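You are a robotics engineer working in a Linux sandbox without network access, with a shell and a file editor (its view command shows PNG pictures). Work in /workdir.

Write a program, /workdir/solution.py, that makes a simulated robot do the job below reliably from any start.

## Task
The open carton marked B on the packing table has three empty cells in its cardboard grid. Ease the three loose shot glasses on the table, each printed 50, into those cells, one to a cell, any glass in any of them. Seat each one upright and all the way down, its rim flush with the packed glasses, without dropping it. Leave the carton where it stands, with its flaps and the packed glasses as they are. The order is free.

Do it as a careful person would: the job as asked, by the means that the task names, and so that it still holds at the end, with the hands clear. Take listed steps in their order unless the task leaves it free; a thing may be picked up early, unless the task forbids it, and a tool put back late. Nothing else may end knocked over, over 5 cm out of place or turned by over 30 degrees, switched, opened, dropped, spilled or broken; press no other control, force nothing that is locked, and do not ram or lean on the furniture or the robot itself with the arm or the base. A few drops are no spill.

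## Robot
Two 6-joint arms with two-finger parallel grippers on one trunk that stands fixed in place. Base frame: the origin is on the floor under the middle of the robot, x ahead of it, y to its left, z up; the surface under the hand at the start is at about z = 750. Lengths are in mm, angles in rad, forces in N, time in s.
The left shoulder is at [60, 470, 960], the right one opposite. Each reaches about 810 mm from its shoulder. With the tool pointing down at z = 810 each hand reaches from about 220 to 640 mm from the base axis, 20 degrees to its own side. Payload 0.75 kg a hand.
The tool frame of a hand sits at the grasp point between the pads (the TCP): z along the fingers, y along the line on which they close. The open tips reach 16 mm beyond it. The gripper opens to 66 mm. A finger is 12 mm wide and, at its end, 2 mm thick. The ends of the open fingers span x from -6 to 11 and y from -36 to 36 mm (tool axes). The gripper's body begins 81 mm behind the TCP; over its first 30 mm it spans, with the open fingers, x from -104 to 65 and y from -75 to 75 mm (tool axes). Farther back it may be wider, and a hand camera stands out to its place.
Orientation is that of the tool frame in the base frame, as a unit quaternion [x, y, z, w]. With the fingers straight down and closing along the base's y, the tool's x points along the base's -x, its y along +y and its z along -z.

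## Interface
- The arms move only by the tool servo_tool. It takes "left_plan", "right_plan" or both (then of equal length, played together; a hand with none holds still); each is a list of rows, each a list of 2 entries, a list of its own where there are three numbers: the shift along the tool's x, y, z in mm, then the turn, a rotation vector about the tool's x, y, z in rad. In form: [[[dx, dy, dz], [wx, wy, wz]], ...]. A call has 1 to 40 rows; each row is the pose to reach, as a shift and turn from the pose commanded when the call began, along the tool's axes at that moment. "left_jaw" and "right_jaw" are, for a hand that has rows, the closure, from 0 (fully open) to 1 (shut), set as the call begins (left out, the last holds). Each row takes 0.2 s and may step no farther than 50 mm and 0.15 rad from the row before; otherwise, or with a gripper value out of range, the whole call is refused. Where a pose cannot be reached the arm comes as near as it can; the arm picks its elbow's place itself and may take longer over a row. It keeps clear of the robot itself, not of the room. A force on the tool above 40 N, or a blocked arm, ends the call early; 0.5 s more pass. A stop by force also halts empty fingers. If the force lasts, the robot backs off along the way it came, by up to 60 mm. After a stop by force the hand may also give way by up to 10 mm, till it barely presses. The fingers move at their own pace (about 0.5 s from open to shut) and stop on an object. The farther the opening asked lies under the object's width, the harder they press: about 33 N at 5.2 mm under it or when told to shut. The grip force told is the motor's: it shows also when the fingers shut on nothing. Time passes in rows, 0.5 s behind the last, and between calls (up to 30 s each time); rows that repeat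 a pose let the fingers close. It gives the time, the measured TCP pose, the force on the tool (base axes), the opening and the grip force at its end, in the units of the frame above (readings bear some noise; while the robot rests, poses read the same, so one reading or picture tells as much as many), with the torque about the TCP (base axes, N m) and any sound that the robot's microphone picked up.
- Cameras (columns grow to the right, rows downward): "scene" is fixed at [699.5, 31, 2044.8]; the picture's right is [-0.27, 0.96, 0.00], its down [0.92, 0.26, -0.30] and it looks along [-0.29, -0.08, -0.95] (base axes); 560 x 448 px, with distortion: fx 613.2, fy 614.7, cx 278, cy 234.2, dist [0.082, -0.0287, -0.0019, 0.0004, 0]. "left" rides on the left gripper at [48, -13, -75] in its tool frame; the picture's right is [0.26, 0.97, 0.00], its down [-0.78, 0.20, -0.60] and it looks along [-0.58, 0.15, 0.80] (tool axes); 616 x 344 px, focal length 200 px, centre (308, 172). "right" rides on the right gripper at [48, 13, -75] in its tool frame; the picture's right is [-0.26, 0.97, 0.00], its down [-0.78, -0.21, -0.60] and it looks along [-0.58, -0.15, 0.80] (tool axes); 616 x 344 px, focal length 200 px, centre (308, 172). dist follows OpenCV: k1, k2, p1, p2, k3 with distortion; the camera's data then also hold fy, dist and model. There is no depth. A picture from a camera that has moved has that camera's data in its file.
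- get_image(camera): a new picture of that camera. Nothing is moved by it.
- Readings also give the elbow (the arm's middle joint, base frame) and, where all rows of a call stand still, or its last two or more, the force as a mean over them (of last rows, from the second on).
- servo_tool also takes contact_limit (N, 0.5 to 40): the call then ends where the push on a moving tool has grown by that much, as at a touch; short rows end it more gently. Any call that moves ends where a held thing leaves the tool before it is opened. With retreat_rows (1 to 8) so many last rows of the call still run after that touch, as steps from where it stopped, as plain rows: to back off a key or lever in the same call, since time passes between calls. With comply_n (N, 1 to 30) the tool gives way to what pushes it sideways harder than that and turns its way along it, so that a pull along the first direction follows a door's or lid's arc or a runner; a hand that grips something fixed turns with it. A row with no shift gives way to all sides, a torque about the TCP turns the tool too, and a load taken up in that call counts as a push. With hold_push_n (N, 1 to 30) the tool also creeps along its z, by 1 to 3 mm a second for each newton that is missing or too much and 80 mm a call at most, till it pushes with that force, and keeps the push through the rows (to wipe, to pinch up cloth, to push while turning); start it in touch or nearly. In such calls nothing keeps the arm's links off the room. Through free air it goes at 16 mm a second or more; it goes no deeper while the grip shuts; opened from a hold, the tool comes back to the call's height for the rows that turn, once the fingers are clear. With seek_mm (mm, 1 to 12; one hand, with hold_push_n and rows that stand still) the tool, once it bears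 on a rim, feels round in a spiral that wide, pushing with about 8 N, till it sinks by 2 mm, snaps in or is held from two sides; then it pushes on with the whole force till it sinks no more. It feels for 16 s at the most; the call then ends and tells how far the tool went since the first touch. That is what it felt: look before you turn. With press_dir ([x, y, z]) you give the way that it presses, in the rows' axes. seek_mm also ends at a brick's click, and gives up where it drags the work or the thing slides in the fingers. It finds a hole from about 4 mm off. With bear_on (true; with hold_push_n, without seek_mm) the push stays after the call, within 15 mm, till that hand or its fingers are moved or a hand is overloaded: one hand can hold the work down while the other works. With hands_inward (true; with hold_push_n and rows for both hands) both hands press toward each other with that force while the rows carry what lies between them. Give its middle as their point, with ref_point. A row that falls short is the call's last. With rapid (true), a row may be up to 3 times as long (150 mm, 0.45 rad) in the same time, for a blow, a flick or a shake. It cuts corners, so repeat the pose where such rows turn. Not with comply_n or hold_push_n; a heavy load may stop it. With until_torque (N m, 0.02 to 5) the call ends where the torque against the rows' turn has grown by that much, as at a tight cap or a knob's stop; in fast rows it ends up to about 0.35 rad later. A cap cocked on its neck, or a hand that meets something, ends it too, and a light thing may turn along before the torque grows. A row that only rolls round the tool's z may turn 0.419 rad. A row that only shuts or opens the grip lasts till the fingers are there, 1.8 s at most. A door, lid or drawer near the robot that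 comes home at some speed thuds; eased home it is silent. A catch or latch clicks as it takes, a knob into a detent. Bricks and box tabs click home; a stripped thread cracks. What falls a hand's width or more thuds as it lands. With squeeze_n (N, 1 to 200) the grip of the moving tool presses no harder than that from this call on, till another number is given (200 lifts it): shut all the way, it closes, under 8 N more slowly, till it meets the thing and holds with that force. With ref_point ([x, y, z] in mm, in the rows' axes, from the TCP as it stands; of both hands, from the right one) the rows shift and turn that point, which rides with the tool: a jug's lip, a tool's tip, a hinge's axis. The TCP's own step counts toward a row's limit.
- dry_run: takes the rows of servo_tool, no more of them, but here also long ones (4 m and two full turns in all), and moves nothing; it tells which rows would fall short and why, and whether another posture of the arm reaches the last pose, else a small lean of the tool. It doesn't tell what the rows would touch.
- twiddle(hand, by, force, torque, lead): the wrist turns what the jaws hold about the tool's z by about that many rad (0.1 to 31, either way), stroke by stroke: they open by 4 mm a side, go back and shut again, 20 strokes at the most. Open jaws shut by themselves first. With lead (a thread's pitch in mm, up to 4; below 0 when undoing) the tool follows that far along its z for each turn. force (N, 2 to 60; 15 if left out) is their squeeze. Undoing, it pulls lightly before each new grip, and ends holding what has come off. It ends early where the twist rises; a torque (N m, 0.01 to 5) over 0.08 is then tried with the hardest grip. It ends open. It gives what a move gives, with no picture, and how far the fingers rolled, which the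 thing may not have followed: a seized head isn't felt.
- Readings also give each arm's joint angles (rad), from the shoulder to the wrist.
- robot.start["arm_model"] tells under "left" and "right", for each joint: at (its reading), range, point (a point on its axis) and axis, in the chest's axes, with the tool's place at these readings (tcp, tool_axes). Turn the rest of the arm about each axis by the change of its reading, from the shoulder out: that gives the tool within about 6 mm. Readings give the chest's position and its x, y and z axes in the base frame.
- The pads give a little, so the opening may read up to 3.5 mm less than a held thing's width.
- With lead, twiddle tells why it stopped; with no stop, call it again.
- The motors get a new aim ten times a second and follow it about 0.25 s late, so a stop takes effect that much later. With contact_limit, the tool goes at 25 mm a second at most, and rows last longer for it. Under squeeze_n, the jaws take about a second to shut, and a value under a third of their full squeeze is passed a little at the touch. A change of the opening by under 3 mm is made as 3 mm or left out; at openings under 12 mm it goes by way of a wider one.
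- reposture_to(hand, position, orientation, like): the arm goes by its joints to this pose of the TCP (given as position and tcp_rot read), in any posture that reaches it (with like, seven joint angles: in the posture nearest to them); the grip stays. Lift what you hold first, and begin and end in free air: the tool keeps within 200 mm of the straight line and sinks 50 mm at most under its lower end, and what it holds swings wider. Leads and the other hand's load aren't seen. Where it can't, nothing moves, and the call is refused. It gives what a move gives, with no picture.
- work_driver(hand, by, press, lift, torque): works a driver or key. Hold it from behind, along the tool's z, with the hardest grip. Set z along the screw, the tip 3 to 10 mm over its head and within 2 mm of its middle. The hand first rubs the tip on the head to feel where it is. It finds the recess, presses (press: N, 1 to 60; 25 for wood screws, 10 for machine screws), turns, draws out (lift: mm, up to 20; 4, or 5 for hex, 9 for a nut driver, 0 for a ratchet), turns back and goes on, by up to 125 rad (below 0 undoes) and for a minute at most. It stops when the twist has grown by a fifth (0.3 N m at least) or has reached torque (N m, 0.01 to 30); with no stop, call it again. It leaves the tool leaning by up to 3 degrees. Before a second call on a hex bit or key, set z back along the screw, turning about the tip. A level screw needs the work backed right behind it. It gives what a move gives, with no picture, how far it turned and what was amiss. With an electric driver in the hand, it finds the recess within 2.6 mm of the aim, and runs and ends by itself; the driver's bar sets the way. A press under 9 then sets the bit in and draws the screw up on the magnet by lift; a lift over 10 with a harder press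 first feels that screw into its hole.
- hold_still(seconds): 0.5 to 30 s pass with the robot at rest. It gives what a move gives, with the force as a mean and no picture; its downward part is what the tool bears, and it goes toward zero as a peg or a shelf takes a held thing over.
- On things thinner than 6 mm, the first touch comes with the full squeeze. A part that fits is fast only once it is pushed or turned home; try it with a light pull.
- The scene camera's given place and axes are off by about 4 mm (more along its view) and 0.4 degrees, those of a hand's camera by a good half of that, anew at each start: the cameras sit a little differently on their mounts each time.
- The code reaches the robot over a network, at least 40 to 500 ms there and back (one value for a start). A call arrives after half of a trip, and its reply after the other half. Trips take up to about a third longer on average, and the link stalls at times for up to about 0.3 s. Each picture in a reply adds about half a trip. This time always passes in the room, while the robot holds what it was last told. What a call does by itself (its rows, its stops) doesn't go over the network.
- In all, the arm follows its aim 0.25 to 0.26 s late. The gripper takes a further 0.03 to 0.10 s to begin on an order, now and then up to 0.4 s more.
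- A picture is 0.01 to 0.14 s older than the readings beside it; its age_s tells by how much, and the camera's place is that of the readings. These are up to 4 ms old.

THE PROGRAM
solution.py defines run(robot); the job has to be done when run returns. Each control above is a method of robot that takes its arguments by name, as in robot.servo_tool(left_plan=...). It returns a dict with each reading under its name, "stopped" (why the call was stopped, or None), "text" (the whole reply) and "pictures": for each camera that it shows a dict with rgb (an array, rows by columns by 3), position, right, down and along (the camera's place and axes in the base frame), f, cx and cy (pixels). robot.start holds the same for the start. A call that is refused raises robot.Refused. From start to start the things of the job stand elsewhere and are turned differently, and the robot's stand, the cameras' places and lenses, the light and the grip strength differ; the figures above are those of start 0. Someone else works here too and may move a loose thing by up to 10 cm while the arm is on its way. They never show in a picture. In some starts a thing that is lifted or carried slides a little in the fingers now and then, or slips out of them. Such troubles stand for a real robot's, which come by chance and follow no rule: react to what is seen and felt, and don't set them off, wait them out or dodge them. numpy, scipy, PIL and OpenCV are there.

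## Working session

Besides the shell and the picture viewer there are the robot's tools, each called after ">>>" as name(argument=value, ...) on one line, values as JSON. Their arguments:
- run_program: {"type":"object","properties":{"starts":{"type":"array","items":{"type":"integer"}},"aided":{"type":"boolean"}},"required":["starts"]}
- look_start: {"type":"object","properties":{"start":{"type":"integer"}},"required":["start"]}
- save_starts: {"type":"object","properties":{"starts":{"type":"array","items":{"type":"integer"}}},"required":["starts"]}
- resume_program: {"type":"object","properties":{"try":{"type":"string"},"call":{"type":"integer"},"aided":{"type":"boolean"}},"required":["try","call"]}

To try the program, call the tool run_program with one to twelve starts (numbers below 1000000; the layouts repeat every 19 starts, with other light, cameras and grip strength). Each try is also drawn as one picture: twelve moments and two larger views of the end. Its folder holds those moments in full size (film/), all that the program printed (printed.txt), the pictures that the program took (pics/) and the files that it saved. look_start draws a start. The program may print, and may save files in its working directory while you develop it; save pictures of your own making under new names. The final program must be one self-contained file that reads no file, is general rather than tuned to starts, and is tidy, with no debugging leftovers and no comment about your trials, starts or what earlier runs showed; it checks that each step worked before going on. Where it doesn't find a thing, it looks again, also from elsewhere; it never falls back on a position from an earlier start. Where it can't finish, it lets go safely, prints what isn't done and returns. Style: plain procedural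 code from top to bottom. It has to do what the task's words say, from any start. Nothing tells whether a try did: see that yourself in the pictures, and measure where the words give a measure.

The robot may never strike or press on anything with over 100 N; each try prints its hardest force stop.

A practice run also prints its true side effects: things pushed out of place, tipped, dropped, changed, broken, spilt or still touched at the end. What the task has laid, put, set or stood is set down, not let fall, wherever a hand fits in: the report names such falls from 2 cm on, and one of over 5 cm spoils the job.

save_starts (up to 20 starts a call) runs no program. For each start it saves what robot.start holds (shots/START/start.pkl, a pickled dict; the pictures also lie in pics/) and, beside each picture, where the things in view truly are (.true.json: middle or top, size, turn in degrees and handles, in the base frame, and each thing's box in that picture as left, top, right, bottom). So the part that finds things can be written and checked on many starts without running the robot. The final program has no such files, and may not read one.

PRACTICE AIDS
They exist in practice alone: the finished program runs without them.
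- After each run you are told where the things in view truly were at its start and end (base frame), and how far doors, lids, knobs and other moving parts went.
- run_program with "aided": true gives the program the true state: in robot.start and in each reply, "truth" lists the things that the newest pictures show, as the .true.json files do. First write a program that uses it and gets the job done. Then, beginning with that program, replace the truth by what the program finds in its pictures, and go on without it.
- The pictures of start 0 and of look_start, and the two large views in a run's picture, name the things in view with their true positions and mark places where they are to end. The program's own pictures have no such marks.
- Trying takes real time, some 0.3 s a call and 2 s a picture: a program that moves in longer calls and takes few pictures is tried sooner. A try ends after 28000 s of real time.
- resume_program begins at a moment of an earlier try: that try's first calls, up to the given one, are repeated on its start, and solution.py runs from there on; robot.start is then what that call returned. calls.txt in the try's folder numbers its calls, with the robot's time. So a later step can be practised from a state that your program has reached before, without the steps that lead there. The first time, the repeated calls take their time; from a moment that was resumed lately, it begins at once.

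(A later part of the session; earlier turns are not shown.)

View /workdir/tmp/h.png

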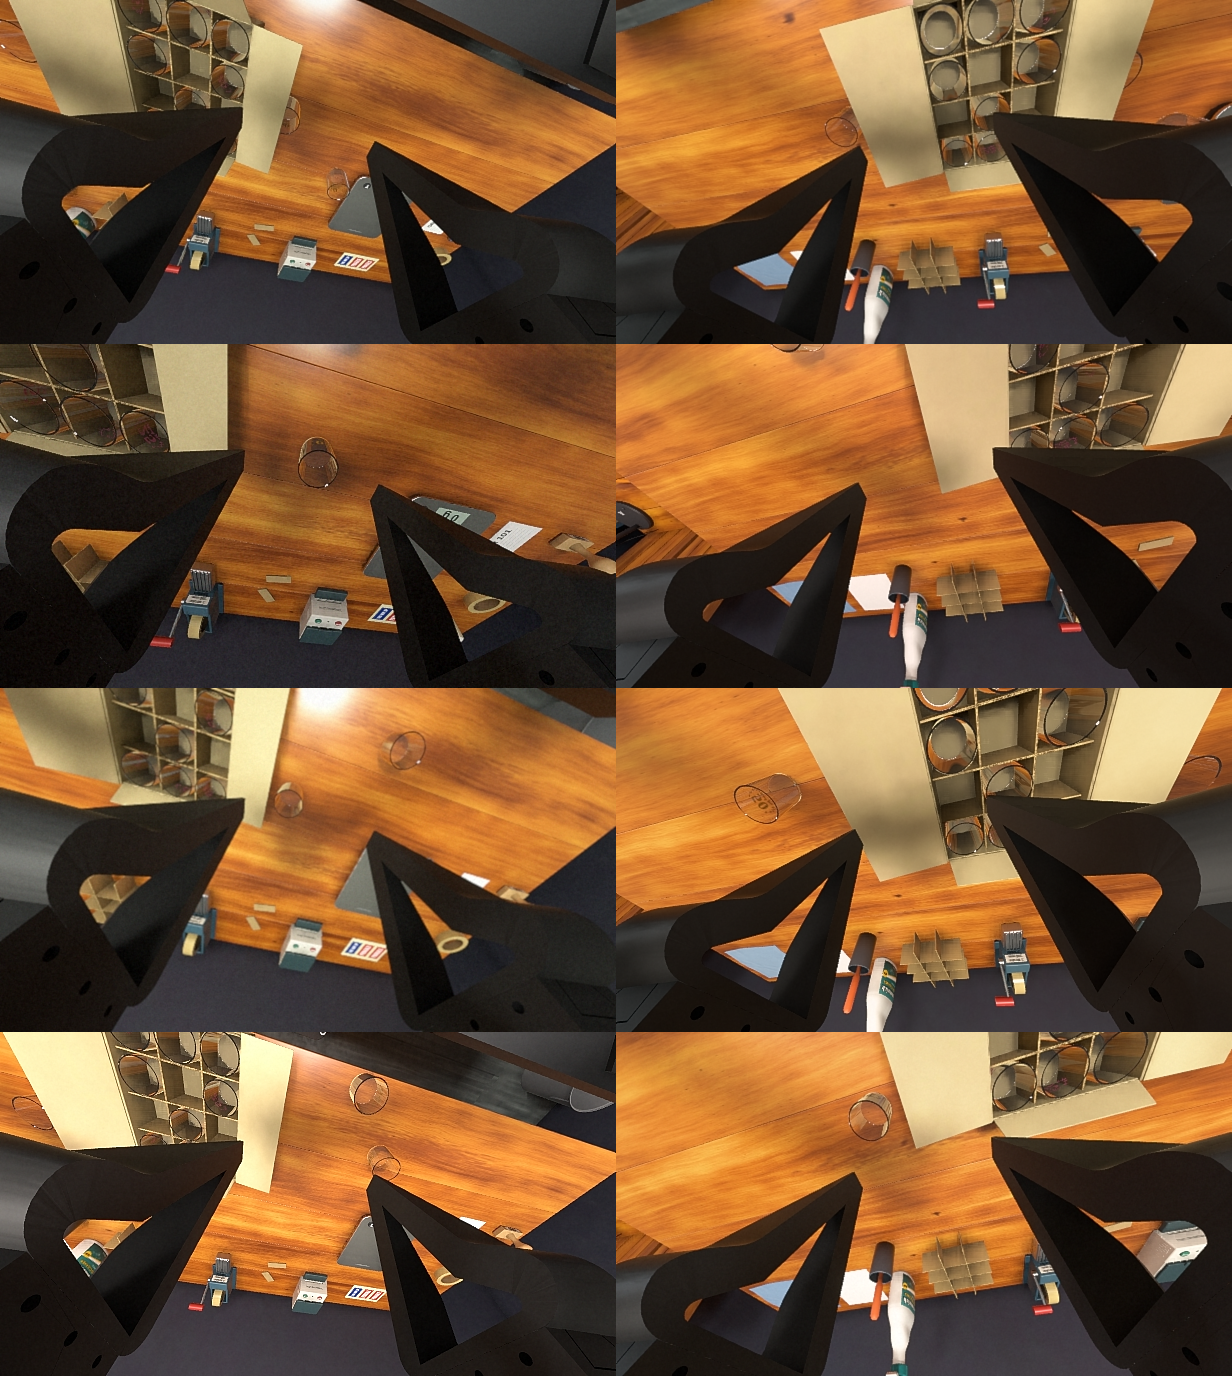

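```bash
cd /workdir; mkdir -p dev; cat > dev/base.py <<'EOF'
import numpy as np, pickle, os, time
from scipy.spatial.transform import Rotation as Rot
LOG=[]
def pose(r,h):
    return np.array(r[h+'_position'],float), Rot.from_quat(r[h+'_tcp_rot']).as_matrix()
def down(yaw=0.,pitch=0.):
    return Rot.from_euler('z',yaw,degrees=True).as_matrix()@Rot.from_euler('y',pitch,degrees=True).as_matrix()@np.diag([-1.,1,-1])
class S: pass
def init(robot):
    S.robot=robot; S.r=robot.start; S.cmd={h:pose(robot.start,h) for h in('left','right')}
    LOG.append(('start',dict(robot.start)))
def move(h,p,R,tag='',step=40,extra=0,**kw):
    p0,R0=S.cmd[h]; p=np.array(p,float)
    d=R0.T@(p-p0); w=Rot.from_matrix(R0.T@R).as_rotvec()
    n=int(max(1,np.ceil(np.linalg.norm(d)/step),np.ceil(np.linalg.norm(w)/0.12)))
    rows=[[list(d*k/n),list(w*k/n)] for k in range(1,n+1)]
    rows+= [rows[-1]]*extra
    t=time.time()
    r=S.robot.servo_tool(**{h+'_plan':rows},**kw)
    S.cmd[h]=(p,R); S.r=r
    pm,Rm=pose(r,h)
    print(tag,h,'t',r['time'],'err',np.round(pm-p,1),np.round(np.degrees(Rot.from_matrix(Rm@R.T).as_rotvec()),2),'F',r[h+'_ft_force'],'open',r[h+'_opening'],r[h+'_grip_force'],r['stopped'],list(r.get('pictures',{})),round(time.time()-t,1))
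    r=dict(r); r['cmd']=(p,R); r['hand']=h
    LOG.append((tag,r))
    return r
def save():
    pickle.dump(LOG,open('log.pkl','wb'))
def things(r):
    t=r['truth']
    return t
EOF
cat > dev/e1.py <<'EOF'
def run(robot):
    init(robot)
    print(os.getcwd())
    t=robot.start['truth']
    print(type(t), str(t)[:600])
    r=move('left',[300,300,1050],down(),'away')
    print(r['text'])
    c=np.array([370,-69,0.])
    for tag,p,R in [('a',[330,-69,1020],down()),('b',[330,-69,950],down()),('c',[370,-69,900],down()),('d',[342,-69,900],down(45)),('e',[342,-69,900],down(-45)),('f',[380,-69,1000],down(0,20)),
        ('g',[383,-296,950],down()),('h',[383,-296,880],down()),('i',[383,-296,850],down())]:
        move('right',p,R,tag)
    r=robot.get_image(camera='right'); print(r['text']); print(r.keys())
    save()
EOF
cat dev/base.py dev/e1.py > solution.py
```

```text
(no output)
```

>>> run_program(starts=[0], aided=true)

```text
start 0: the program ran to its end; ended at 18 s after 11 calls; force stops 0; side effects: none; picture: runs/002_start0/film.png
truly, at the start (base frame, mm): glass middle [375.0, 83.0, 781.0], turned 93.0 degrees; carton B top [370.0, -69.0, 753.0], turned 180.0 degrees; glass middle [383.0, -296.0, 781.0], turned -90.0 degrees; glass middle [499.0, 237.0, 781.0], turned 87.0 degrees; carton b wide flap middle [370.0, -202.0, 829.0], turned to 170.0 degrees (shut 0.0, open 170.0); carton b near dust flap middle [248.0, -69.0, 834.0], turned to 125.0 degrees (shut 0.0, open 125.0); glass middle [342.0, -124.0, 784.0], turned -173.0 degrees; glass middle [287.0, -124.0, 784.0], turned -18.0 degrees; divider middle [370.0, -69.0, 781.0], turned 180.0 degrees; carton b far dust flap middle [488.0, -69.0, 836.0], turned to 112.0 degrees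 (shut 0.0, open 125.0); carton b narrow flap middle [370.0, 47.0, 826.0], turned to 170.0 degrees (shut 0.0, open 170.0); glass middle [287.0, -69.0, 784.0], turned -144.0 degrees; glass middle [397.0, -69.0, 784.0], turned -118.0 degrees; carton middle [370.0, -69.0, 784.0], turned 180.0 degrees; glass middle [452.0, -124.0, 784.0], turned -33.0 degrees; glass middle [342.0, -14.0, 784.0], turned 37.0 degrees
truly, at the end (base frame, mm): glass middle [375.0, 83.0, 781.0], turned 93.0 degrees; carton B top [370.0, -69.0, 753.0], turned 180.0 degrees; glass middle [383.0, -296.0, 781.0], turned -90.0 degrees; glass middle [499.0, 237.0, 781.0], turned 87.0 degrees; carton b wide flap middle [370.0, -202.0, 829.0], turned to 170.0 degrees (shut 0.0, open 170.0); glass middle [342.0, -124.0, 784.0], turned -173.0 degrees; glass middle [452.0, -124.0, 784.0], turned -33.0 degrees; glass middle [287.0, -124.0, 784.0], turned -18.0 degrees; divider middle [370.0, -69.0, 781.0], turned 180.0 degrees; glass middle [397.0, -69.0, 784.0], turned -118.0 degrees; carton middle [370.0, -69.0, 784.0], turned 180.0 degrees; glass middle [452.0, -69.0, 784.0], turned 96.0 degrees; carton b far dust flap middle [488.0, -69.0, 836.0], turned to 112.0 degrees (shut 0.0, open 125.0); glass middle [287.0, -69.0, 784.0], turned -144.0 degrees; carton b near dust flap middle [248.0, -69.0, 834.0], turned to 125.0 degrees (shut 0.0, open 125.0); glass middle [342.0, -14.0, 784.0], turned 37.0 degrees
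truly, parts that move: carton b wide flap turns from 0 (shut) to 170 (open) degrees: 170 at the start, 170 to 170 on the way, 170 at the end; carton b near dust flap turns from 0 (shut) to 125 (open) degrees: 125 at the start, 125 to 125 on the way, 125 at the end; carton b far dust flap turns from 0 (shut) to 125 (open) degrees: 112 at the start, 112 to 112 on the way, 112 at the end; carton b narrow flap turns from 0 (shut) to 170 (open) degrees: 170 at the start, 170 to 170 on the way, 170 at the end
/workdir/runs/002_start0
<class 'list'> [{'name': 'glass', 'centre': [375.0, 83.0, 781.0], 'size': [51.0, 51.0, 62.0], 'yaw': 93.0, 'tilt': 0, 'foot_top_z': [750.0, 812.0]}, {'name': 'carton B', 'top': [370.0, -69.0, 753.0], 'size': [218.0, 163.0], 'yaw': 180.0}, {'name': 'glass', 'centre': [383.0, -296.0, 781.0], 'size': [51.0, 51.0, 62.0], 'yaw': -90.0, 'tilt': 0, 'foot_top_z': [750.0, 812.0]}, {'name': 'glass', 'centre': [499.0, 237.0, 781.0], 'size': [51.0, 51.0, 62.0], 'yaw': 87.0, 'tilt': 0, 'foot_top_z': [750.0, 812.0]}, {'name': 'carton b wide flap', 'centre': [370.0, -202.0, 829.0], 'handles': [[370.0, -246.0, 837.0]], 'mov
away left t 1.9 err [ 0.9 -2.5 -2.1] [0.11 0.8  0.11] F [10.9, -8.3, 5.4] open 65.9 0.1 None [] 0.9
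time: 1.9
left_position: [300.9, 297.5, 1047.9]
left_tcp_rot: [-0.001, 1.0, 0.001, -0.007]
left_ft_force: [10.9, -8.3, 5.4]
left_torque: [0.29, 0.28, 0.02]
left_opening: 65.9
left_grip_force: 0.1
left_joint angles: [0.618, -0.197, 0.0, 1.829, 0.007, 1.524, 0.618]
left_elbow: [58.9, 469.9, 1265.8]
right_position: [325.8, -138.6, 1020.7]
right_tcp_rot: [-0.001, 1.0, -0.005, -0.003]
right_ft_force: [1.9, 0.8, 1.1]
right_torque: [0.08, 0.03, 0.03]
right_opening: 65.9
right_grip_force: 0.1
right_joint angles: [0.895, 0.234, 0.0, 1.395, -0.002, 1.525, 0.894]
right_elbow: [139.7, -370.0, 1238.0]
left joints allow a turn about the tool's z of: [3.665, -2.443]
chest position: [-0.1, 0.2, 960.0]
chest axes: [[1.0, 0.0, 0.0], [0.0, 1.0, 0.0], [0.0, 0.0, 1.0]]
a right t 3.0 err [-0.1 -4.   1.5] [0.11 0.   0.  ] F [-10.6, -17.1, -7.8] open 65.9 0.0 None [] 0.5
b right t 4.2 err [ 1.5 -0.3  7.5] [ 0.34 -0.34  0.  ] F [1.4, 2.9, 6.0] open 65.9 0.0 None [] 0.5
c right t 5.3 err [-2.7 -2.3  3.5] [-0.34  0.34 -0.11] F [-11.2, -14.4, -0.2] open 65.9 0.1 None [] 0.5
d right t 7.5 err [  0.6  -0.9 -11.8] [-1.31  1.07 -0.69] F [13.7, 17.9, -1.1] open 65.9 0.1 None [] 1.2
e right t 11.0 err [ -0.4  -1.  -11.2] [-1.18  0.74  0.44] F [5.7, 8.1, -3.7] open 65.9 0.1 None [] 1.6
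f right t 13.3 err [-0.5  0.3  2.1] [ 0.05 -0.19 -0.36] F [-16.6, -15.9, -6.5] open 65.9 0.1 None [] 1.2
g right t 15.4 err [ 0.7  3.2 -5.4] [ 0.    1.38 -0.23] F [12.3, 7.6, 1.8] open 65.9 0.1 None [] 0.9
h right t 16.5 err [2.  2.3 7. ] [ 0.8  -0.34 -0.23] F [2.8, 2.1, 5.1] open 65.9 0.0 None [] 0.5
i right t 17.5 err [2.3 2.5 6.8] [ 0.8  -0.34 -0.23] F [1.9, 1.6, 6.3] open 65.9 0.0 None [] 0.7
taken
dict_keys(['stopped', 'text', 'taken', 'truth', 'pictures'])
```

```bash
cd /workdir; cat >> dev/base.py <<'EOF'
def snap(cam,tag):
    t=time.time()
    r=S.robot.get_image(camera=cam)
    LOG.append(('pic_'+tag,dict(pic=r['pictures'][cam],r=S.r,cam=cam,truth=r.get('truth'))))
    return r['pictures'][cam]
EOF
cat > dev/e1.py <<'EOF'
def run(robot):
    init(robot)
    r=move('left',[300,300,1050],down(),'away')
    for tag,p,R in [('a',[330,-69,1020],down()),('b',[330,-69,950],down()),('c',[370,-69,900],down()),('d',[342,-69,900],down(45)),('e',[342,-69,900],down(-45)),('f',[380,-69,1000],down(0,20)),
        ('g',[383,-296,950],down()),('h',[383,-296,880],down()),('i',[383,-296,850],down())]:
        move('right',p,R,tag,extra=2); snap('right',tag)
    save()
EOF
cat dev/base.py dev/e1.py > solution.py
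```

```text
(no output)
```

>>> run_program(starts=[0])

```text
start 0: the program ran to its end; ended at 24 s after 19 calls; force stops 0; side effects: none; picture: runs/003_start0/film.png
truly, at the start (base frame, mm): glass middle [375.0, 83.0, 781.0], turned 93.0 degrees; carton B top [370.0, -69.0, 753.0], turned 180.0 degrees; glass middle [383.0, -296.0, 781.0], turned -90.0 degrees; glass middle [499.0, 237.0, 781.0], turned 87.0 degrees; carton b wide flap middle [370.0, -202.0, 829.0], turned to 170.0 degrees (shut 0.0, open 170.0); carton b near dust flap middle [248.0, -69.0, 834.0], turned to 125.0 degrees (shut 0.0, open 125.0); glass middle [342.0, -124.0, 784.0], turned -173.0 degrees; glass middle [287.0, -124.0, 784.0], turned -18.0 degrees; divider middle [370.0, -69.0, 781.0], turned 180.0 degrees; carton b far dust flap middle [488.0, -69.0, 836.0], turned to 112.0 degrees (shut 0.0, open 125.0); carton b narrow flap middle [370.0, 47.0, 826.0], turned to 170.0 degrees (shut 0.0, open 170.0); glass middle [287.0, -69.0, 784.0], turned -144.0 degrees; glass middle [397.0, -69.0, 784.0], turned -118.0 degrees; carton middle [370.0, -69.0, 784.0], turned 180.0 degrees; glass middle [452.0, -124.0, 784.0], turned -33.0 degrees; glass middle [342.0, -14.0, 784.0], turned 37.0 degrees
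truly, at the end (base frame, mm): glass middle [375.0, 83.0, 781.0], turned 93.0 degrees; carton B top [370.0, -69.0, 753.0], turned 180.0 degrees; glass middle [383.0, -296.0, 781.0], turned -90.0 degrees; glass middle [499.0, 237.0, 781.0], turned 87.0 degrees; carton b wide flap middle [370.0, -202.0, 829.0], turned to 170.0 degrees (shut 0.0, open 170.0); glass middle [342.0, -124.0, 784.0], turned -173.0 degrees; glass middle [452.0, -124.0, 784.0], turned -33.0 degrees; glass middle [287.0, -124.0, 784.0], turned -18.0 degrees; divider middle [370.0, -69.0, 781.0], turned 180.0 degrees; glass middle [397.0, -69.0, 784.0], turned -118.0 degrees; carton middle [370.0, -69.0, 784.0], turned 180.0 degrees; glass middle [452.0, -69.0, 784.0], turned 96.0 degrees; carton b far dust flap middle [488.0, -69.0, 836.0], turned to 112.0 degrees (shut 0.0, open 125.0); glass middle [287.0, -69.0, 784.0], turned -144.0 degrees; carton b near dust flap middle [248.0, -69.0, 834.0], turned to 125.0 degrees (shut 0.0, open 125.0); glass middle [342.0, -14.0, 784.0], turned 37.0 degrees
truly, parts that move: carton b wide flap turns from 0 (shut) to 170 (open) degrees: 170 at the start, 170 to 170 on the way, 170 at the end; carton b near dust flap turns from 0 (shut) to 125 (open) degrees: 125 at the start, 125 to 125 on the way, 125 at the end; carton b far dust flap turns from 0 (shut) to 125 (open) degrees: 112 at the start, 112 to 112 on the way, 112 at the end; carton b narrow flap turns from 0 (shut) to 170 (open) degrees: 170 at the start, 170 to 170 on the way, 170 at the end
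away left t 1.9 err [ 0.9 -2.5 -2.1] [0.11 0.8  0.11] F [10.9, -8.3, 5.4] open 65.9 0.1 None [] 0.9
a right t 3.5 err [ 0.1 -2.7  1.9] [ 0.11 -0.11  0.  ] F [-12.2, -18.1, -8.0] open 65.9 0.0 None [] 0.7
b right t 5.3 err [ 1.5 -0.3  6.4] [ 0.46 -0.34  0.  ] F [1.8, 3.6, 7.1] open 65.9 0.0 None [] 0.7
c right t 7.2 err [-2.2 -2.1  3.2] [-0.23  0.23  0.  ] F [-9.5, -10.8, 0.6] open 65.9 0.1 None [] 0.7
d right t 10.1 err [  0.8  -1.  -11.7] [-1.42  1.03 -0.44] F [13.8, 17.2, -1.0] open 65.9 0.0 None [] 1.1
e right t 14.4 err [ -0.1  -1.6 -11.3] [-1.08  0.69  0.33] F [5.7, 7.7, -4.0] open 65.9 0.0 None [] 1.8
f right t 17.5 err [-1.   0.8  2. ] [ 0.09 -0.08 -0.13] F [-19.2, -17.7, -6.4] open 65.9 0.0 None [] 1.2
g right t 20.3 err [ 0.1  1.6 -5.7] [0.23 1.26 0.23] F [14.1, 7.6, 1.3] open 65.9 0.0 None [] 1.1
h right t 22.1 err [2.6 2.1 6. ] [ 1.03 -0.34  0.23] F [1.8, 3.1, 6.7] open 65.9 0.1 None [] 0.7
i right t 23.8 err [1.7 1.7 5.9] [ 0.92 -0.34  0.23] F [2.4, 2.4, 5.6] open 65.9 0.2 None [] 0.6
```

```bash
cd /workdir; ls runs/003_start0 runs/003_start0/pics; cat runs/003_start0/calls.txt | head -5; python3 -c "
import cv2,pickle,numpy as np
L=pickle.load(open('runs/003_start0/log.pkl','rb'))
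P={t[4:]:d for t,d in L if t.startswith('pic_')}
ims=[P[k]['pic']['rgb'][:,:,::-1] for k in 'abcdefhi']
cv2.imwrite('tmp/h.png',np.vstack([np.hstack(ims[i:i+2]) for i in range(0,8,2)]))
print({k:v for k,v in P['c']['pic'].items() if k!='rgb'})
"
```

```text
runs/003_start0:
calls.txt
film
film.png
log.pkl
pics
printed.txt
solution.py

runs/003_start0/pics:
000_left.json
000_left.png
000_right.json
000_right.png
000_scene.json
000_scene.png
003_right.json
003_right.png
006_right.json
006_right.png
008_right.json
008_right.png
010_right.json
010_right.png
013_right.json
013_right.png
015_right.json
015_right.png
018_right.json
018_right.png
020_right.json
020_right.png
022_right.json
022_right.png
1 1.9 s servo_tool
2 3.5 s servo_tool
3 3.7 s get_image
4 5.3 s servo_tool
5 5.5 s get_image
{'position': array([320.2, -58.2, 979.1]), 'right': array([ 0.2571,  0.9664, -0.0047]), 'down': array([ 0.779 , -0.2044,  0.5928]), 'along': array([ 0.572 , -0.156 , -0.8053]), 'f': 200.1, 'cx': 308.0, 'cy': 172.0, 'age_s': 0.104}
```

View /workdir/tmp/h.png

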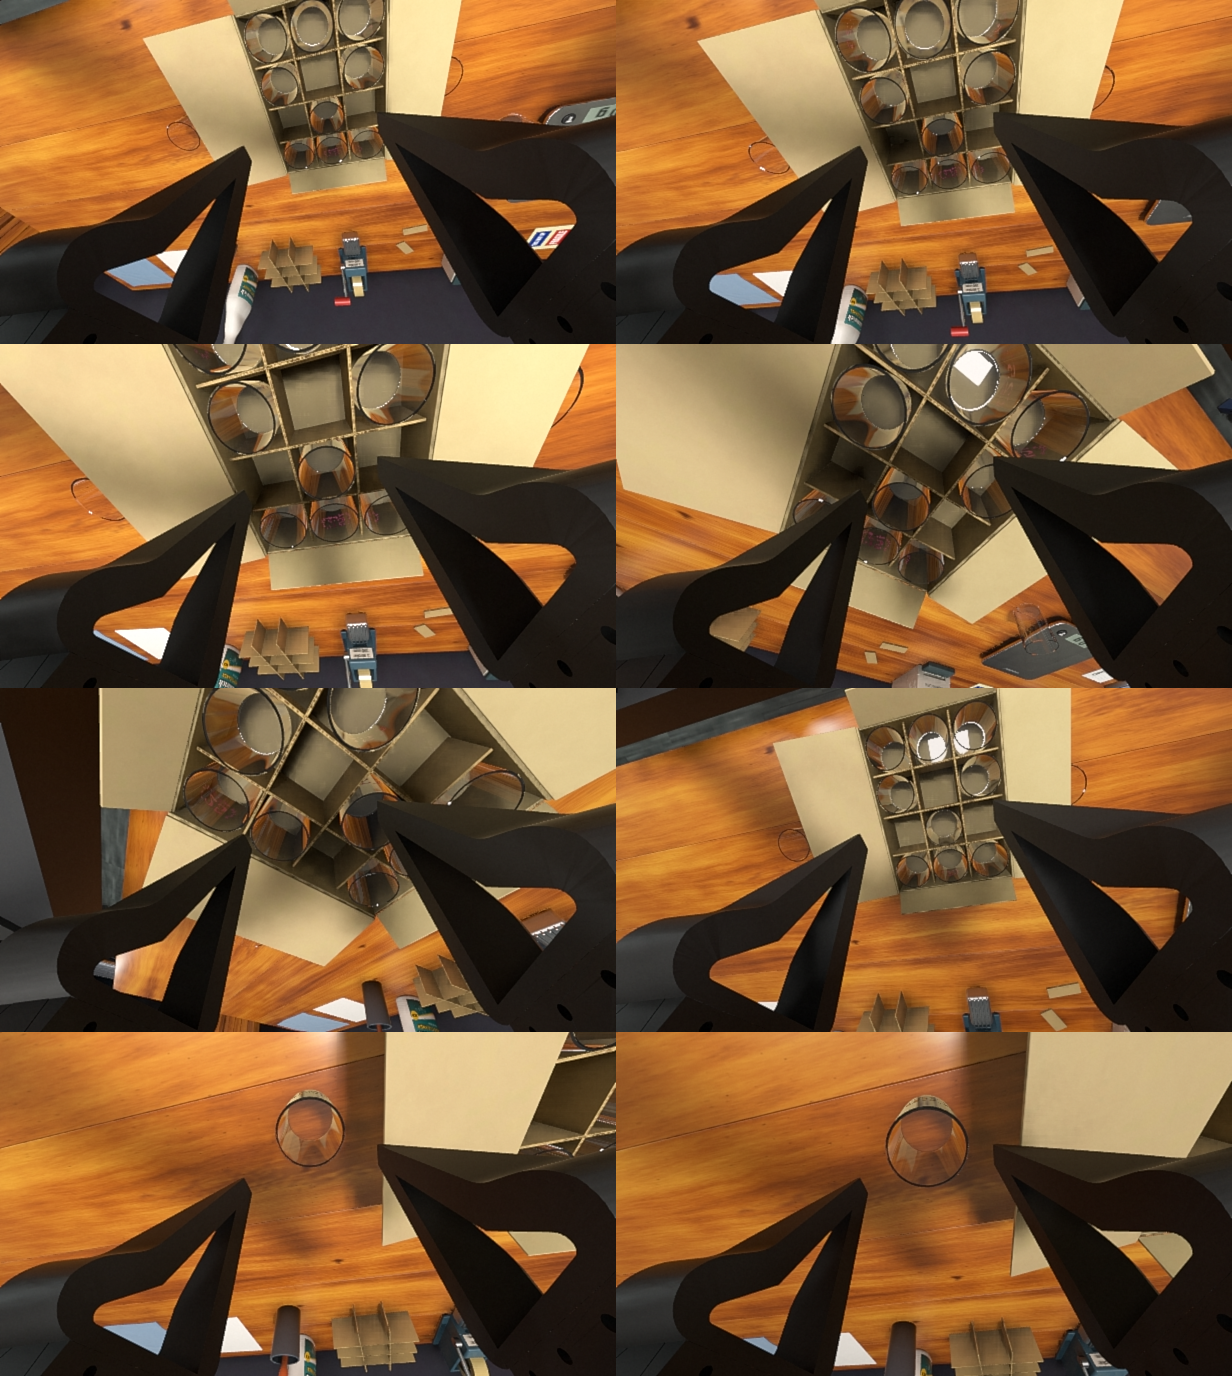

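```bash
cd /workdir; python3 -c "
import cv2,pickle,numpy as np
L=pickle.load(open('runs/003_start0/log.pkl','rb'))
P={t[4:]:d for t,d in L if t.startswith('pic_')}
def z(k,x0,y0,x1,y1,s): return cv2.resize(P[k]['pic']['rgb'][y0:y1,x0:x1,::-1],None,fx=s,fy=s,interpolation=cv2.INTER_CUBIC)
cv2.imwrite('tmp/h.png',np.hstack([z('c',160,0,460,250,4),z('i',260,0,360,250,4)]))
"
```

```text
(no output)
```

View /workdir/tmp/h.png

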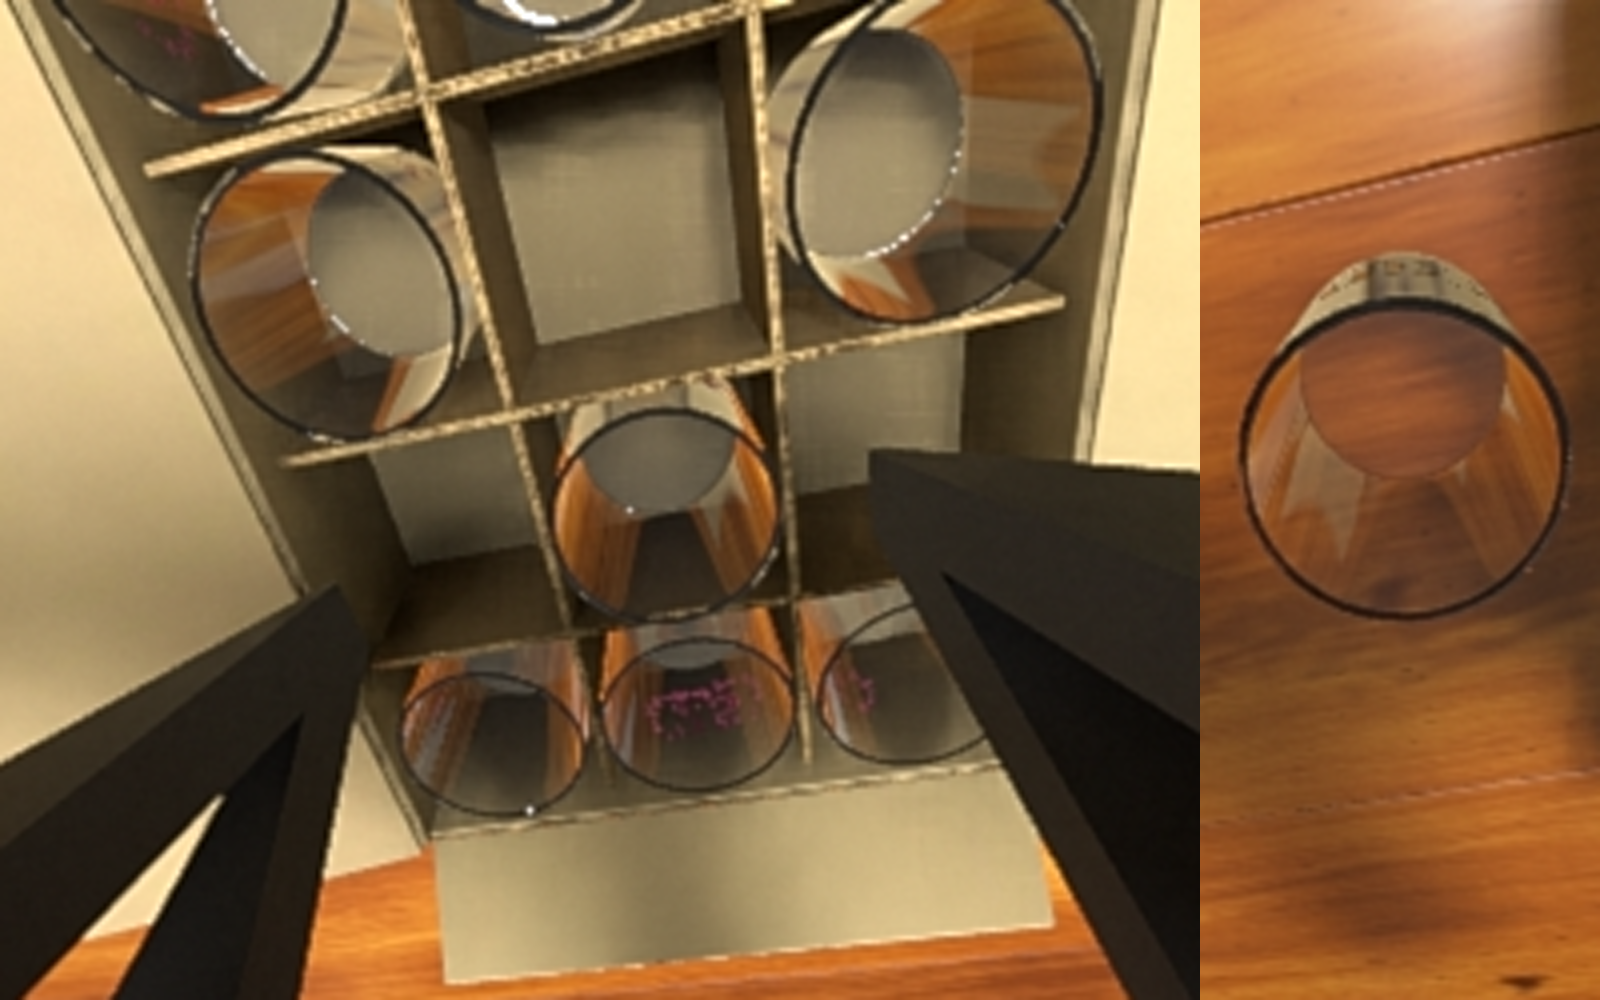

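```bash
cd /workdir; cat > dev/e2.py <<'EOF'
import io, contextlib
def run(robot):
    init(robot)
    c=[t for t in robot.start['truth'] if t['name']=='carton B'][0]['top']
    cx,cy=c[:2]
    with contextlib.redirect_stdout(io.StringIO()):
      for h,o,s in (('right','left',-1),('left','right',1)):
        move(o,[300,-s*330,1050],down(),'away')
        k=0
        for p,R in [([cx+10,cy+s*200,1050],down(0,20)),([cx+10,cy,1050],down(0,20)),([cx,cy,980],down(0,15)),([cx-30,cy,940],down()),([cx+30,cy+55,900],down(45)),([cx+30,cy-55,900],down(45)),([cx-27,cy,880],down(45)),
                    ([cx-27,cy,900],down(-45)),([cx+30,cy+55,900],down(-45)),([cx+30,cy-55,900],down(-45)),([cx,cy+s*150,960],down(0,0)),([cx+60,cy+s*200,980],down(s*-60,0)),([cx-60,cy+s*200,980],down(s*-60,0))]:
            move(h,p,R,f'{h}{k}',extra=2); snap(h,f'{h}{k}'); k+=1
        for j in (0.2,0.5,1.0,0.0):
            move(h,*S.cmd[h],f'{h}j{j}',extra=4,**{h+'_jaw':j}); snap(h,f'{h}j{j}')
        move(h,[300,s*330,1050],down(),'away')
    save()
EOF
cat dev/base.py dev/e2.py > solution.py
```

```text
(no output)
```

>>> run_program(starts=[0,2,4], aided=true)

```text
start 0: the program ran to its end; ended at 91 s after 72 calls; force stops 1, the hardest at 40 N; side effects: none; picture: runs/004_start0/film.png
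truly, at the start (base frame, mm): glass middle [375.0, 83.0, 781.0], turned 93.0 degrees; carton B top [370.0, -69.0, 753.0], turned 180.0 degrees; glass middle [383.0, -296.0, 781.0], turned -90.0 degrees; glass middle [499.0, 237.0, 781.0], turned 87.0 degrees; carton b wide flap middle [370.0, -202.0, 829.0], turned to 170.0 degrees (shut 0.0, open 170.0); carton b near dust flap middle [248.0, -69.0, 834.0], turned to 125.0 degrees (shut 0.0, open 125.0); glass middle [342.0, -124.0, 784.0], turned -173.0 degrees; glass middle [287.0, -124.0, 784.0], turned -18.0 degrees; divider middle [370.0, -69.0, 781.0], turned 180.0 degrees; carton b far dust flap middle [488.0, -69.0, 836.0], turned to 112.0 degrees (shut 0.0, open 125.0); carton b narrow flap middle [370.0, 47.0, 826.0], turned to 170.0 degrees (shut 0.0, open 170.0); glass middle [287.0, -69.0, 784.0], turned -144.0 degrees; glass middle [397.0, -69.0, 784.0], turned -118.0 degrees; carton middle [370.0, -69.0, 784.0], turned 180.0 degrees; glass middle [452.0, -124.0, 784.0], turned -33.0 degrees; glass middle [342.0, -14.0, 784.0], turned 37.0 degrees
truly, at the end (base frame, mm): glass middle [375.0, 83.0, 781.0], turned 93.0 degrees; carton B top [370.0, -69.0, 753.0], turned 180.0 degrees; glass middle [383.0, -296.0, 781.0], turned -90.0 degrees; glass middle [499.0, 237.0, 781.0], turned 87.0 degrees; carton b wide flap middle [370.0, -202.0, 829.0], turned to 170.0 degrees (shut 0.0, open 170.0); glass middle [287.0, -124.0, 784.0], turned -18.0 degrees; glass middle [342.0, -124.0, 784.0], turned -173.0 degrees; carton b near dust flap middle [248.0, -69.0, 834.0], turned to 125.0 degrees (shut 0.0, open 125.0); glass middle [452.0, -124.0, 784.0], turned -33.0 degrees; parcel scale tare button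 middle [494.0, 315.0, 769.0], slid to -0.0 (shut 0.0, open 2.0); glass middle [287.0, -69.0, 784.0], turned -144.0 degrees; divider middle [370.0, -69.0, 781.0], turned 180.0 degrees; carton b far dust flap middle [488.0, -69.0, 836.0], turned to 112.0 degrees (shut 0.0, open 125.0); carton middle [370.0, -69.0, 784.0], turned 180.0 degrees; glass middle [397.0, -69.0, 784.0], turned -118.0 degrees; order card middle [550.0, 606.0, 751.0], turned 180.0 degrees
truly, parts that move: carton b wide flap turns from 0 (shut) to 170 (open) degrees: 170 at the start, 170 to 170 on the way, 170 at the end; carton b near dust flap turns from 0 (shut) to 125 (open) degrees: 125 at the start, 125 to 125 on the way, 125 at the end; carton b far dust flap turns from 0 (shut) to 125 (open) degrees: 112 at the start, 112 to 112 on the way, 112 at the end; carton b narrow flap turns from 0 (shut) to 170 (open) degrees: 170 at the start, 170 to 170 on the way, 170 at the end; parcel scale tare button slides from 0 (shut) to 2 (open) mm: -0 at the start, -0 to -0 on the way, -0 at the end

start 2: the program ran to its end; ended at 85 s after 72 calls; force stops 0; side effects: none; picture: runs/004_start2/film.png
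truly, at the start (base frame, mm): glass middle [302.0, 346.0, 781.0], turned 90.0 degrees; carton B top [370.0, 17.0, 753.0], turned 180.0 degrees; glass middle [349.0, -283.0, 781.0], turned 7.0 degrees; glass middle [433.0, 199.0, 781.0], turned -1.0 degrees; carton b wide flap middle [370.0, -116.0, 829.0], turned to 170.0 degrees (shut 0.0, open 170.0); carton b near dust flap middle [248.0, 17.0, 834.0], turned to 125.0 degrees (shut 0.0, open 125.0); glass middle [342.0, -38.0, 784.0], turned -173.0 degrees; glass middle [287.0, -38.0, 784.0], turned -18.0 degrees; divider middle [370.0, 17.0, 781.0], turned 180.0 degrees; carton b far dust flap middle [488.0, 17.0, 836.0], turned to 112.0 degrees (shut 0.0, open 125.0); glass middle [398.0, 17.0, 784.0], turned -118.0 degrees; carton middle [370.0, 17.0, 784.0], turned 180.0 degrees; glass middle [288.0, 17.0, 784.0], turned -144.0 degrees; glass middle [452.0, -38.0, 784.0], turned -33.0 degrees; glass middle [453.0, 17.0, 784.0], turned 96.0 degrees; glass middle [343.0, 72.0, 784.0], turned 37.0 degrees
truly, at the end (base frame, mm): glass middle [302.0, 346.0, 781.0], turned 90.0 degrees; glass middle [349.0, -283.0, 781.0], turned 7.0 degrees; glass middle [433.0, 199.0, 781.0], turned -1.0 degrees; parcel scale tare button middle [494.0, 415.0, 769.0], slid to -0.0 (shut 0.0, open 2.0); carton b narrow flap middle [370.0, 133.0, 826.0], turned to 170.0 degrees (shut 0.0, open 170.0); carton b wide flap middle [370.0, -116.0, 829.0], turned to 170.0 degrees (shut 0.0, open 170.0); parcel scale middle [580.0, 470.0, 759.0], turned -90.0 degrees; glass middle [288.0, 72.0, 784.0], turned 120.0 degrees; glass middle [343.0, 72.0, 784.0], turned 37.0 degrees; carton b near dust flap middle [248.0, 17.0,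 834.0], turned to 125.0 degrees (shut 0.0, open 125.0)
truly, parts that move: carton b wide flap turns from 0 (shut) to 170 (open) degrees: 170 at the start, 170 to 170 on the way, 170 at the end; carton b near dust flap turns from 0 (shut) to 125 (open) degrees: 125 at the start, 125 to 125 on the way, 125 at the end; carton b far dust flap turns from 0 (shut) to 125 (open) degrees: 112 at the start, 112 to 112 on the way, 112 at the end; carton b narrow flap turns from 0 (shut) to 170 (open) degrees: 170 at the start, 170 to 170 on the way, 170 at the end; parcel scale tare button slides from 0 (shut) to 2 (open) mm: -0 at the start, -0 to -0 on the way, -0 at the end

start 4: the program ran to its end; ended at 102 s after 72 calls; force stops 1, the hardest at 40 N; side effects: none; picture: runs/004_start4/film.png
truly, at the start (base frame, mm): glass middle [314.0, 195.0, 781.0], turned 180.0 degrees; carton B top [389.0, -50.0, 753.0], turned 180.0 degrees; glass middle [386.0, -301.0, 781.0], turned 180.0 degrees; glass middle [389.0, 146.0, 781.0], turned 97.0 degrees; carton b wide flap middle [389.0, -183.0, 829.0], turned to 170.0 degrees (shut 0.0, open 170.0); carton b narrow flap middle [389.0, 66.0, 826.0], turned to 170.0 degrees (shut 0.0, open 170.0); glass middle [361.0, -105.0, 784.0], turned -173.0 degrees; carton b near dust flap middle [267.0, -50.0, 834.0], turned to 125.0 degrees (shut 0.0, open 125.0); carton b far dust flap middle [507.0, -50.0, 836.0], turned to 112.0 degrees (shut 0.0, open 125.0); glass middle [306.0, -105.0, 784.0], turned -18.0 degrees; glass middle [471.0, -105.0, 784.0], turned -33.0 degrees; divider middle [389.0, -50.0, 781.0], turned 180.0 degrees; glass middle [416.0, -50.0, 784.0], turned -118.0 degrees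; carton middle [389.0, -50.0, 784.0], turned 180.0 degrees; glass middle [306.0, -50.0, 784.0], turned -144.0 degrees; glass middle [471.0, -50.0, 784.0], turned 96.0 degrees
truly, at the end (base frame, mm): glass middle [314.0, 195.0, 781.0], turned 180.0 degrees; carton B top [389.0, -50.0, 753.0], turned 180.0 degrees; glass middle [386.0, -301.0, 781.0], turned 180.0 degrees; glass middle [389.0, 146.0, 781.0], turned 97.0 degrees; carton b wide flap middle [389.0, -183.0, 829.0], turned to 170.0 degrees (shut 0.0, open 170.0); glass middle [306.0, -105.0, 784.0], turned -18.0 degrees; glass middle [361.0, -105.0, 784.0], turned -173.0 degrees; order card middle [569.0, 625.0, 751.0], turned 180.0 degrees; carton b near dust flap middle [267.0, -50.0, 834.0], turned to 125.0 degrees (shut 0.0, open 125.0); parcel scale tare button middle [594.0, 365.0, 769.0], slid to -0.0 (shut 0.0, open 2.0); glass middle [471.0, -105.0, 784.0], turned -33.0 degrees; glass middle [306.0, -50.0, 784.0], turned -144.0 degrees
truly, parts that move: carton b wide flap turns from 0 (shut) to 170 (open) degrees: 170 at the start, 170 to 170 on the way, 170 at the end; carton b narrow flap turns from 0 (shut) to 170 (open) degrees: 170 at the start, 170 to 170 on the way, 170 at the end; carton b near dust flap turns from 0 (shut) to 125 (open) degrees: 125 at the start, 125 to 125 on the way, 125 at the end; carton b far dust flap turns from 0 (shut) to 125 (open) degrees: 112 at the start, 112 to 112 on the way, 112 at the end; parcel scale tare button slides from 0 (shut) to 2 (open) mm: -0 at the start, -0 to -0 on the way, -0 at the end
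```

```bash
cd /workdir; python3 -c "
import pickle,numpy as np
np.set_printoptions(suppress=True,precision=1)
for s in (0,4):
  L=pickle.load(open(f'runs/004_start{s}/log.pkl','rb'))
  prev=None
  for t,r in L:
    if 'cmd' not in r: continue
    h=r['hand']
    if r['stopped'] or s==0: print(s,t,r['time'],r['cmd'][0],np.array(r[h+'_position'])-r['cmd'][0],r[h+'_ft_force'],r[h+'_joint angles'],r[h+'_opening'],r['stopped'])
    if r['stopped']: print(r['text'][:400])
"
```

```text
0 away 1.9 [ 300.  330. 1050.] [ 1.  -2.4 -1.4] [11.1, -6.9, 5.6] [0.529, -0.25, 0.0, 1.878, 0.007, 1.531, 0.525] 65.9 None
0 right0 3.9 [ 380. -269. 1050.] [-2.1 -1.   1.4] [-16.6, -7.1, -7.6] [0.476, 0.257, 0.0, 1.3, 0.168, 1.888, 0.503] 65.9 None
0 right1 6.4 [ 380.  -69. 1050.] [  9.  -23.7  -7. ] [-7.3, -7.4, -7.7] [0.756, 0.824, 0.0, 0.365, 0.295, 2.145, 0.906] 65.9 stopped in row 6 (right hand): the force on the tool passed its limit at 40 N (the readings are from after the stop); the commanded pose is now the measured one
time: 6.4
left_position: [300.6, 328.9, 1048.3]
left_tcp_rot: [0.0, 1.0, 0.001, -0.009]
left_ft_force: [1.7, -1.3, 0.2]
left_torque: [-0.08, -0.17, 0.03]
left_opening: 65.9
left_grip_force: 0.1
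left_joint angles: [0.525, -0.253, 0.0, 1.881, 0.007, 1.529, 0.524]
left_elbow: [45.1, 479.0, 1264.9]
right_position: [389.0, -92.7, 1043.0]
right_tcp_rot: [0.007, 0.987, 0.018, -0.16]
right_ft_force: [-7.3
0 right2 8.3 [370. -69. 980.] [ 12.6 -21.4  -9.2] [18.2, 17.2, 3.7] [0.789, 0.625, 0.0, 0.958, 0.195, 1.695, 0.813] 65.9 None
0 right3 10.4 [340. -69. 940.] [ 12.6 -18.7 -10.1] [11.4, 13.1, -0.6] [0.918, 0.443, 0.0, 1.382, 0.0, 1.274, 0.932] 65.9 None
0 right4 13.3 [400. -14. 900.] [ 12.8 -17.6   8.8] [-17.4, -22.0, -3.8] [0.894, 0.764, 0.0, 0.899, -0.003, 1.412, 0.127] 65.9 None
0 right5 15.3 [ 400. -124.  900.] [ 10.5 -16.3 -10.5] [13.9, 14.7, -2.1] [0.752, 0.489, 0.0, 1.45, 0.005, 1.164, -0.019] 65.9 None
0 right6 17.4 [343. -69. 880.] [ 15.3 -14.9   6.7] [1.9, 0.3, 4.8] [0.915, 0.492, 0.0, 1.456, -0.007, 1.121, 0.148] 65.9 None
0 right7 21.7 [343. -69. 900.] [ 12.4 -19.   -9.2] [0.1, -0.2, -4.3] [0.916, 0.49, 0.0, 1.442, -0.007, 1.168, 1.719] 65.9 None
0 right8 23.6 [400. -14. 900.] [ 12.9 -17.5   8.3] [-16.9, -20.3, -3.3] [0.895, 0.766, 0.0, 0.895, -0.005, 1.414, 1.696] 65.9 None
0 right9 25.6 [ 400. -124.  900.] [ 11.2 -17.7 -10.7] [13.6, 14.9, -0.6] [0.749, 0.487, 0.0, 1.452, 0.007, 1.162, 1.548] 65.9 None
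0 right10 28.5 [ 370. -219.  960.] [  9.1 -18.1 -12.1] [11.7, 10.6, -0.4] [0.621, 0.145, 0.0, 1.77, 0.021, 1.175, 0.634] 65.9 None
0 right11 31.8 [ 430. -269.  980.] [  4.7 -21.7  -4.1] [-14.6, -6.0, -4.7] [0.429, 0.176, 0.0, 1.63, 0.035, 1.274, -0.604] 65.9 None
0 right12 34.1 [ 310. -269.  980.] [  9.  -20.  -13.1] [11.9, 6.7, 2.8] [0.593, -0.124, 0.0, 2.03, 0.028, 1.182, -0.445] 65.9 None
0 rightj0.2 36.4 [ 310. -269.  980.] [  8.6 -20.1 -13.3] [10.4, 6.3, 1.4] [0.595, -0.124, 0.0, 2.032, 0.028, 1.182, -0.445] 53.1 None
0 rightj0.5 38.7 [ 310. -269.  980.] [  8.3 -20.3 -13.5] [5.8, 3.2, 0.3] [0.595, -0.126, 0.0, 2.033, 0.028, 1.182, -0.445] 33.0 None
0 rightj1.0 40.9 [ 310. -269.  980.] [  8.2 -20.3 -13.5] [7.1, 3.8, 0.1] [0.595, -0.126, 0.0, 2.033, 0.028, 1.182, -0.445] 0.0 None
0 rightj0.0 43.4 [ 310. -269.  980.] [  8.  -20.5 -13.5] [6.0, 4.8, -0.2] [0.595, -0.127, 0.0, 2.035, 0.028, 1.182, -0.445] 65.9 None
0 away 46.3 [ 300. -330. 1050.] [  1.9 -22.7 -20.6] [0.0, 0.8, -9.7] [0.424, -0.319, 0.0, 2.005, 0.037, 1.414, 0.429] 65.9 None
0 away 47.2 [ 300. -330. 1050.] [  2.  -22.9 -19.9] [0.9, 1.8, -7.7] [0.422, -0.319, 0.0, 2.004, 0.038, 1.415, 0.429] 65.9 None
0 left0 49.6 [ 380.  131. 1050.] [ 2.9  0.2 -2.6] [-20.4, 17.9, -11.3] [0.712, 0.642, 0.0, 0.693, 0.264, 2.07, 0.81] 65.9 None
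0 left1 50.9 [ 380.  -69. 1050.] [  1.  171.2  -3.8] [-17.8, 15.7, -8.5] [0.754, 0.805, 0.0, 0.398, 0.298, 2.187, 0.899] 65.9 None
0 left2 52.8 [370. -69. 980.] [ -0.3 169.5 -20.8] [20.4, -20.0, 2.4] [0.792, 0.639, 0.0, 0.986, 0.201, 1.749, 0.812] 65.9 None
0 left3 54.9 [340. -69. 940.] [ -1.  170.7 -18.7] [13.1, -16.8, -0.4] [0.918, 0.447, 0.0, 1.407, 0.01, 1.335, 0.913] 65.9 None
0 left4 57.7 [400. -14. 900.] [ -2.4 168.9  -2.5] [2.3, -2.9, 4.7] [0.747, 0.449, 0.0, 1.489, 0.01, 1.215, 1.524] 65.9 None
0 left5 59.8 [ 400. -124.  900.] [  0.4 171.8  -3.6] [-15.6, 20.3, -2.9] [0.888, 0.747, 0.0, 0.969, 0.01, 1.436, 1.672] 65.9 None
0 left6 61.9 [343. -69. 880.] [ -1.6 172.4 -18.7] [12.9, -14.5, -2.6] [0.913, 0.52, 0.0, 1.501, 0.01, 1.166, 1.693] 65.9 None
0 left7 66.2 [343. -69. 900.] [ -3.8 173.7 -20.6] [-0.9, 2.2, -7.5] [0.915, 0.49, 0.0, 1.485, 0.007, 1.216, 0.134] 65.9 None
0 left8 68.1 [400. -14. 900.] [ -4.6 170.2 -19.5] [9.4, -10.7, -2.8] [0.75, 0.485, 0.0, 1.487, 0.005, 1.216, -0.035] 65.9 None
0 left9 70.2 [ 400. -124.  900.] [ -0.9 172.4  -5.1] [-15.5, 20.0, -2.1] [0.892, 0.745, 0.0, 0.977, 0.005, 1.433, 0.106] 65.9 None
0 left10 73.1 [370.  81. 960.] [ -1.1 167.8 -12.5] [13.5, -10.1, -1.3] [0.618, 0.15, 0.0, 1.763, 0.009, 1.262, 0.609] 65.9 None
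0 left11 76.3 [430. 131. 980.] [ -3.  169.3  -3.9] [-15.0, 5.4, -4.6] [0.428, 0.185, 0.0, 1.614, 0.01, 1.353, -0.621] 65.9 None
0 left12 78.6 [310. 131. 980.] [ -0.5 170.3  -7.9] [13.0, -7.4, 2.5] [0.588, -0.124, 0.0, 2.011, 0.01, 1.285, -0.461] 65.9 None
0 leftj0.2 80.7 [310. 131. 980.] [ -0.8 170.2  -7.6] [11.8, -7.3, 1.8] [0.59, -0.126, 0.0, 2.014, 0.009, 1.281, -0.457] 53.1 None
0 leftj0.5 83.0 [310. 131. 980.] [ -1.3 170.   -7.5] [4.4, -2.5, -4.1] [0.592, -0.127, 0.0, 2.014, 0.009, 1.283, -0.457] 33.0 None
0 leftj1.0 85.3 [310. 131. 980.] [ -1.5 169.8  -7.5] [7.7, -7.0, 0.3] [0.59, -0.127, 0.0, 2.014, 0.01, 1.283, -0.457] 0.0 None
0 leftj0.0 87.8 [310. 131. 980.] [ -1.5 169.9  -7.3] [3.6, -1.4, -2.8] [0.59, -0.129, 0.0, 2.014, 0.01, 1.283, -0.457] 65.6 None
0 away 90.7 [ 300.  330. 1050.] [ -1.7 167.4 -10.9] [2.3, 0.1, -7.9] [-0.12, -0.367, 0.0, 2.014, 0.007, 1.532, -0.129] 65.6 None
4 left1 56.9 [ 399.  -50. 1050.] [  4.8 166.6  -4.4] [16.2, -12.1, 8.0] [0.707, 0.801, 0.0, 0.4, 0.278, 2.161, 0.845] 66.1 stopped in row 2 (left hand): the force on the tool passed its limit at 40 N (the readings are from after the stop); the commanded pose is now the measured one
time: 56.9
left_position: [403.8, 116.6, 1045.6]
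left_tcp_rot: [-0.005, 0.987, -0.012, -0.162]
left_ft_force: [16.2, -12.1, 8.0]
left_torque: [0.22, 0.3, -0.1]
left_opening: 66.1
left_grip_force: 0.0
left_joint angles: [0.707, 0.801, 0.0, 0.4, 0.278, 2.161, 0.845]
left_elbow: [255.0, 303.1, 1125.9]
left hand out of reach, approached as far as the arm can: row 1 (row 1: joint 5 at its end (1 is at 
```

```bash
cd /workdir; cat > dev/util.py <<'EOF'
import cv2,pickle,numpy as np
np.set_printoptions(suppress=True,precision=2,linewidth=200)
def pics(run):
    L=pickle.load(open(f'/workdir/runs/{run}/log.pkl','rb'))
    return {t[4:]:d for t,d in L if t.startswith('pic_')}
def grid(ims,n,path='/workdir/tmp/h.png'):
    ims=list(ims)
    while len(ims)%n: ims.append(np.zeros_like(ims[0]))
    cv2.imwrite(path,np.vstack([np.hstack(ims[i:i+n]) for i in range(0,len(ims),n)]))
EOF
cd dev; python3 -c "
from util import *
P=pics('004_start0')
g=lambda k:(255*(P[k]['pic']['rgb'][:,:,::-1]/255.)**0.55).astype(np.uint8)
grid([g(k) for k in ['rightj0.0','rightj0.2','rightj0.5','rightj1.0']],2)
a=cv2.imread('../tmp/h.png')
s=cv2.imread('../shots/3/pics/000_scene.png')[0:230,70:310]; s2=cv2.imread('../shots/8/pics/000_scene.png')[0:230,60:300]
b=np.hstack([cv2.resize((255*(x/255.)**0.6).astype(np.uint8),(616,590),interpolation=cv2.INTER_CUBIC) for x in (s,s2)])
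cv2.imwrite('../tmp/h.png',np.vstack([a,b]))
"
```

```text
(no output)
```

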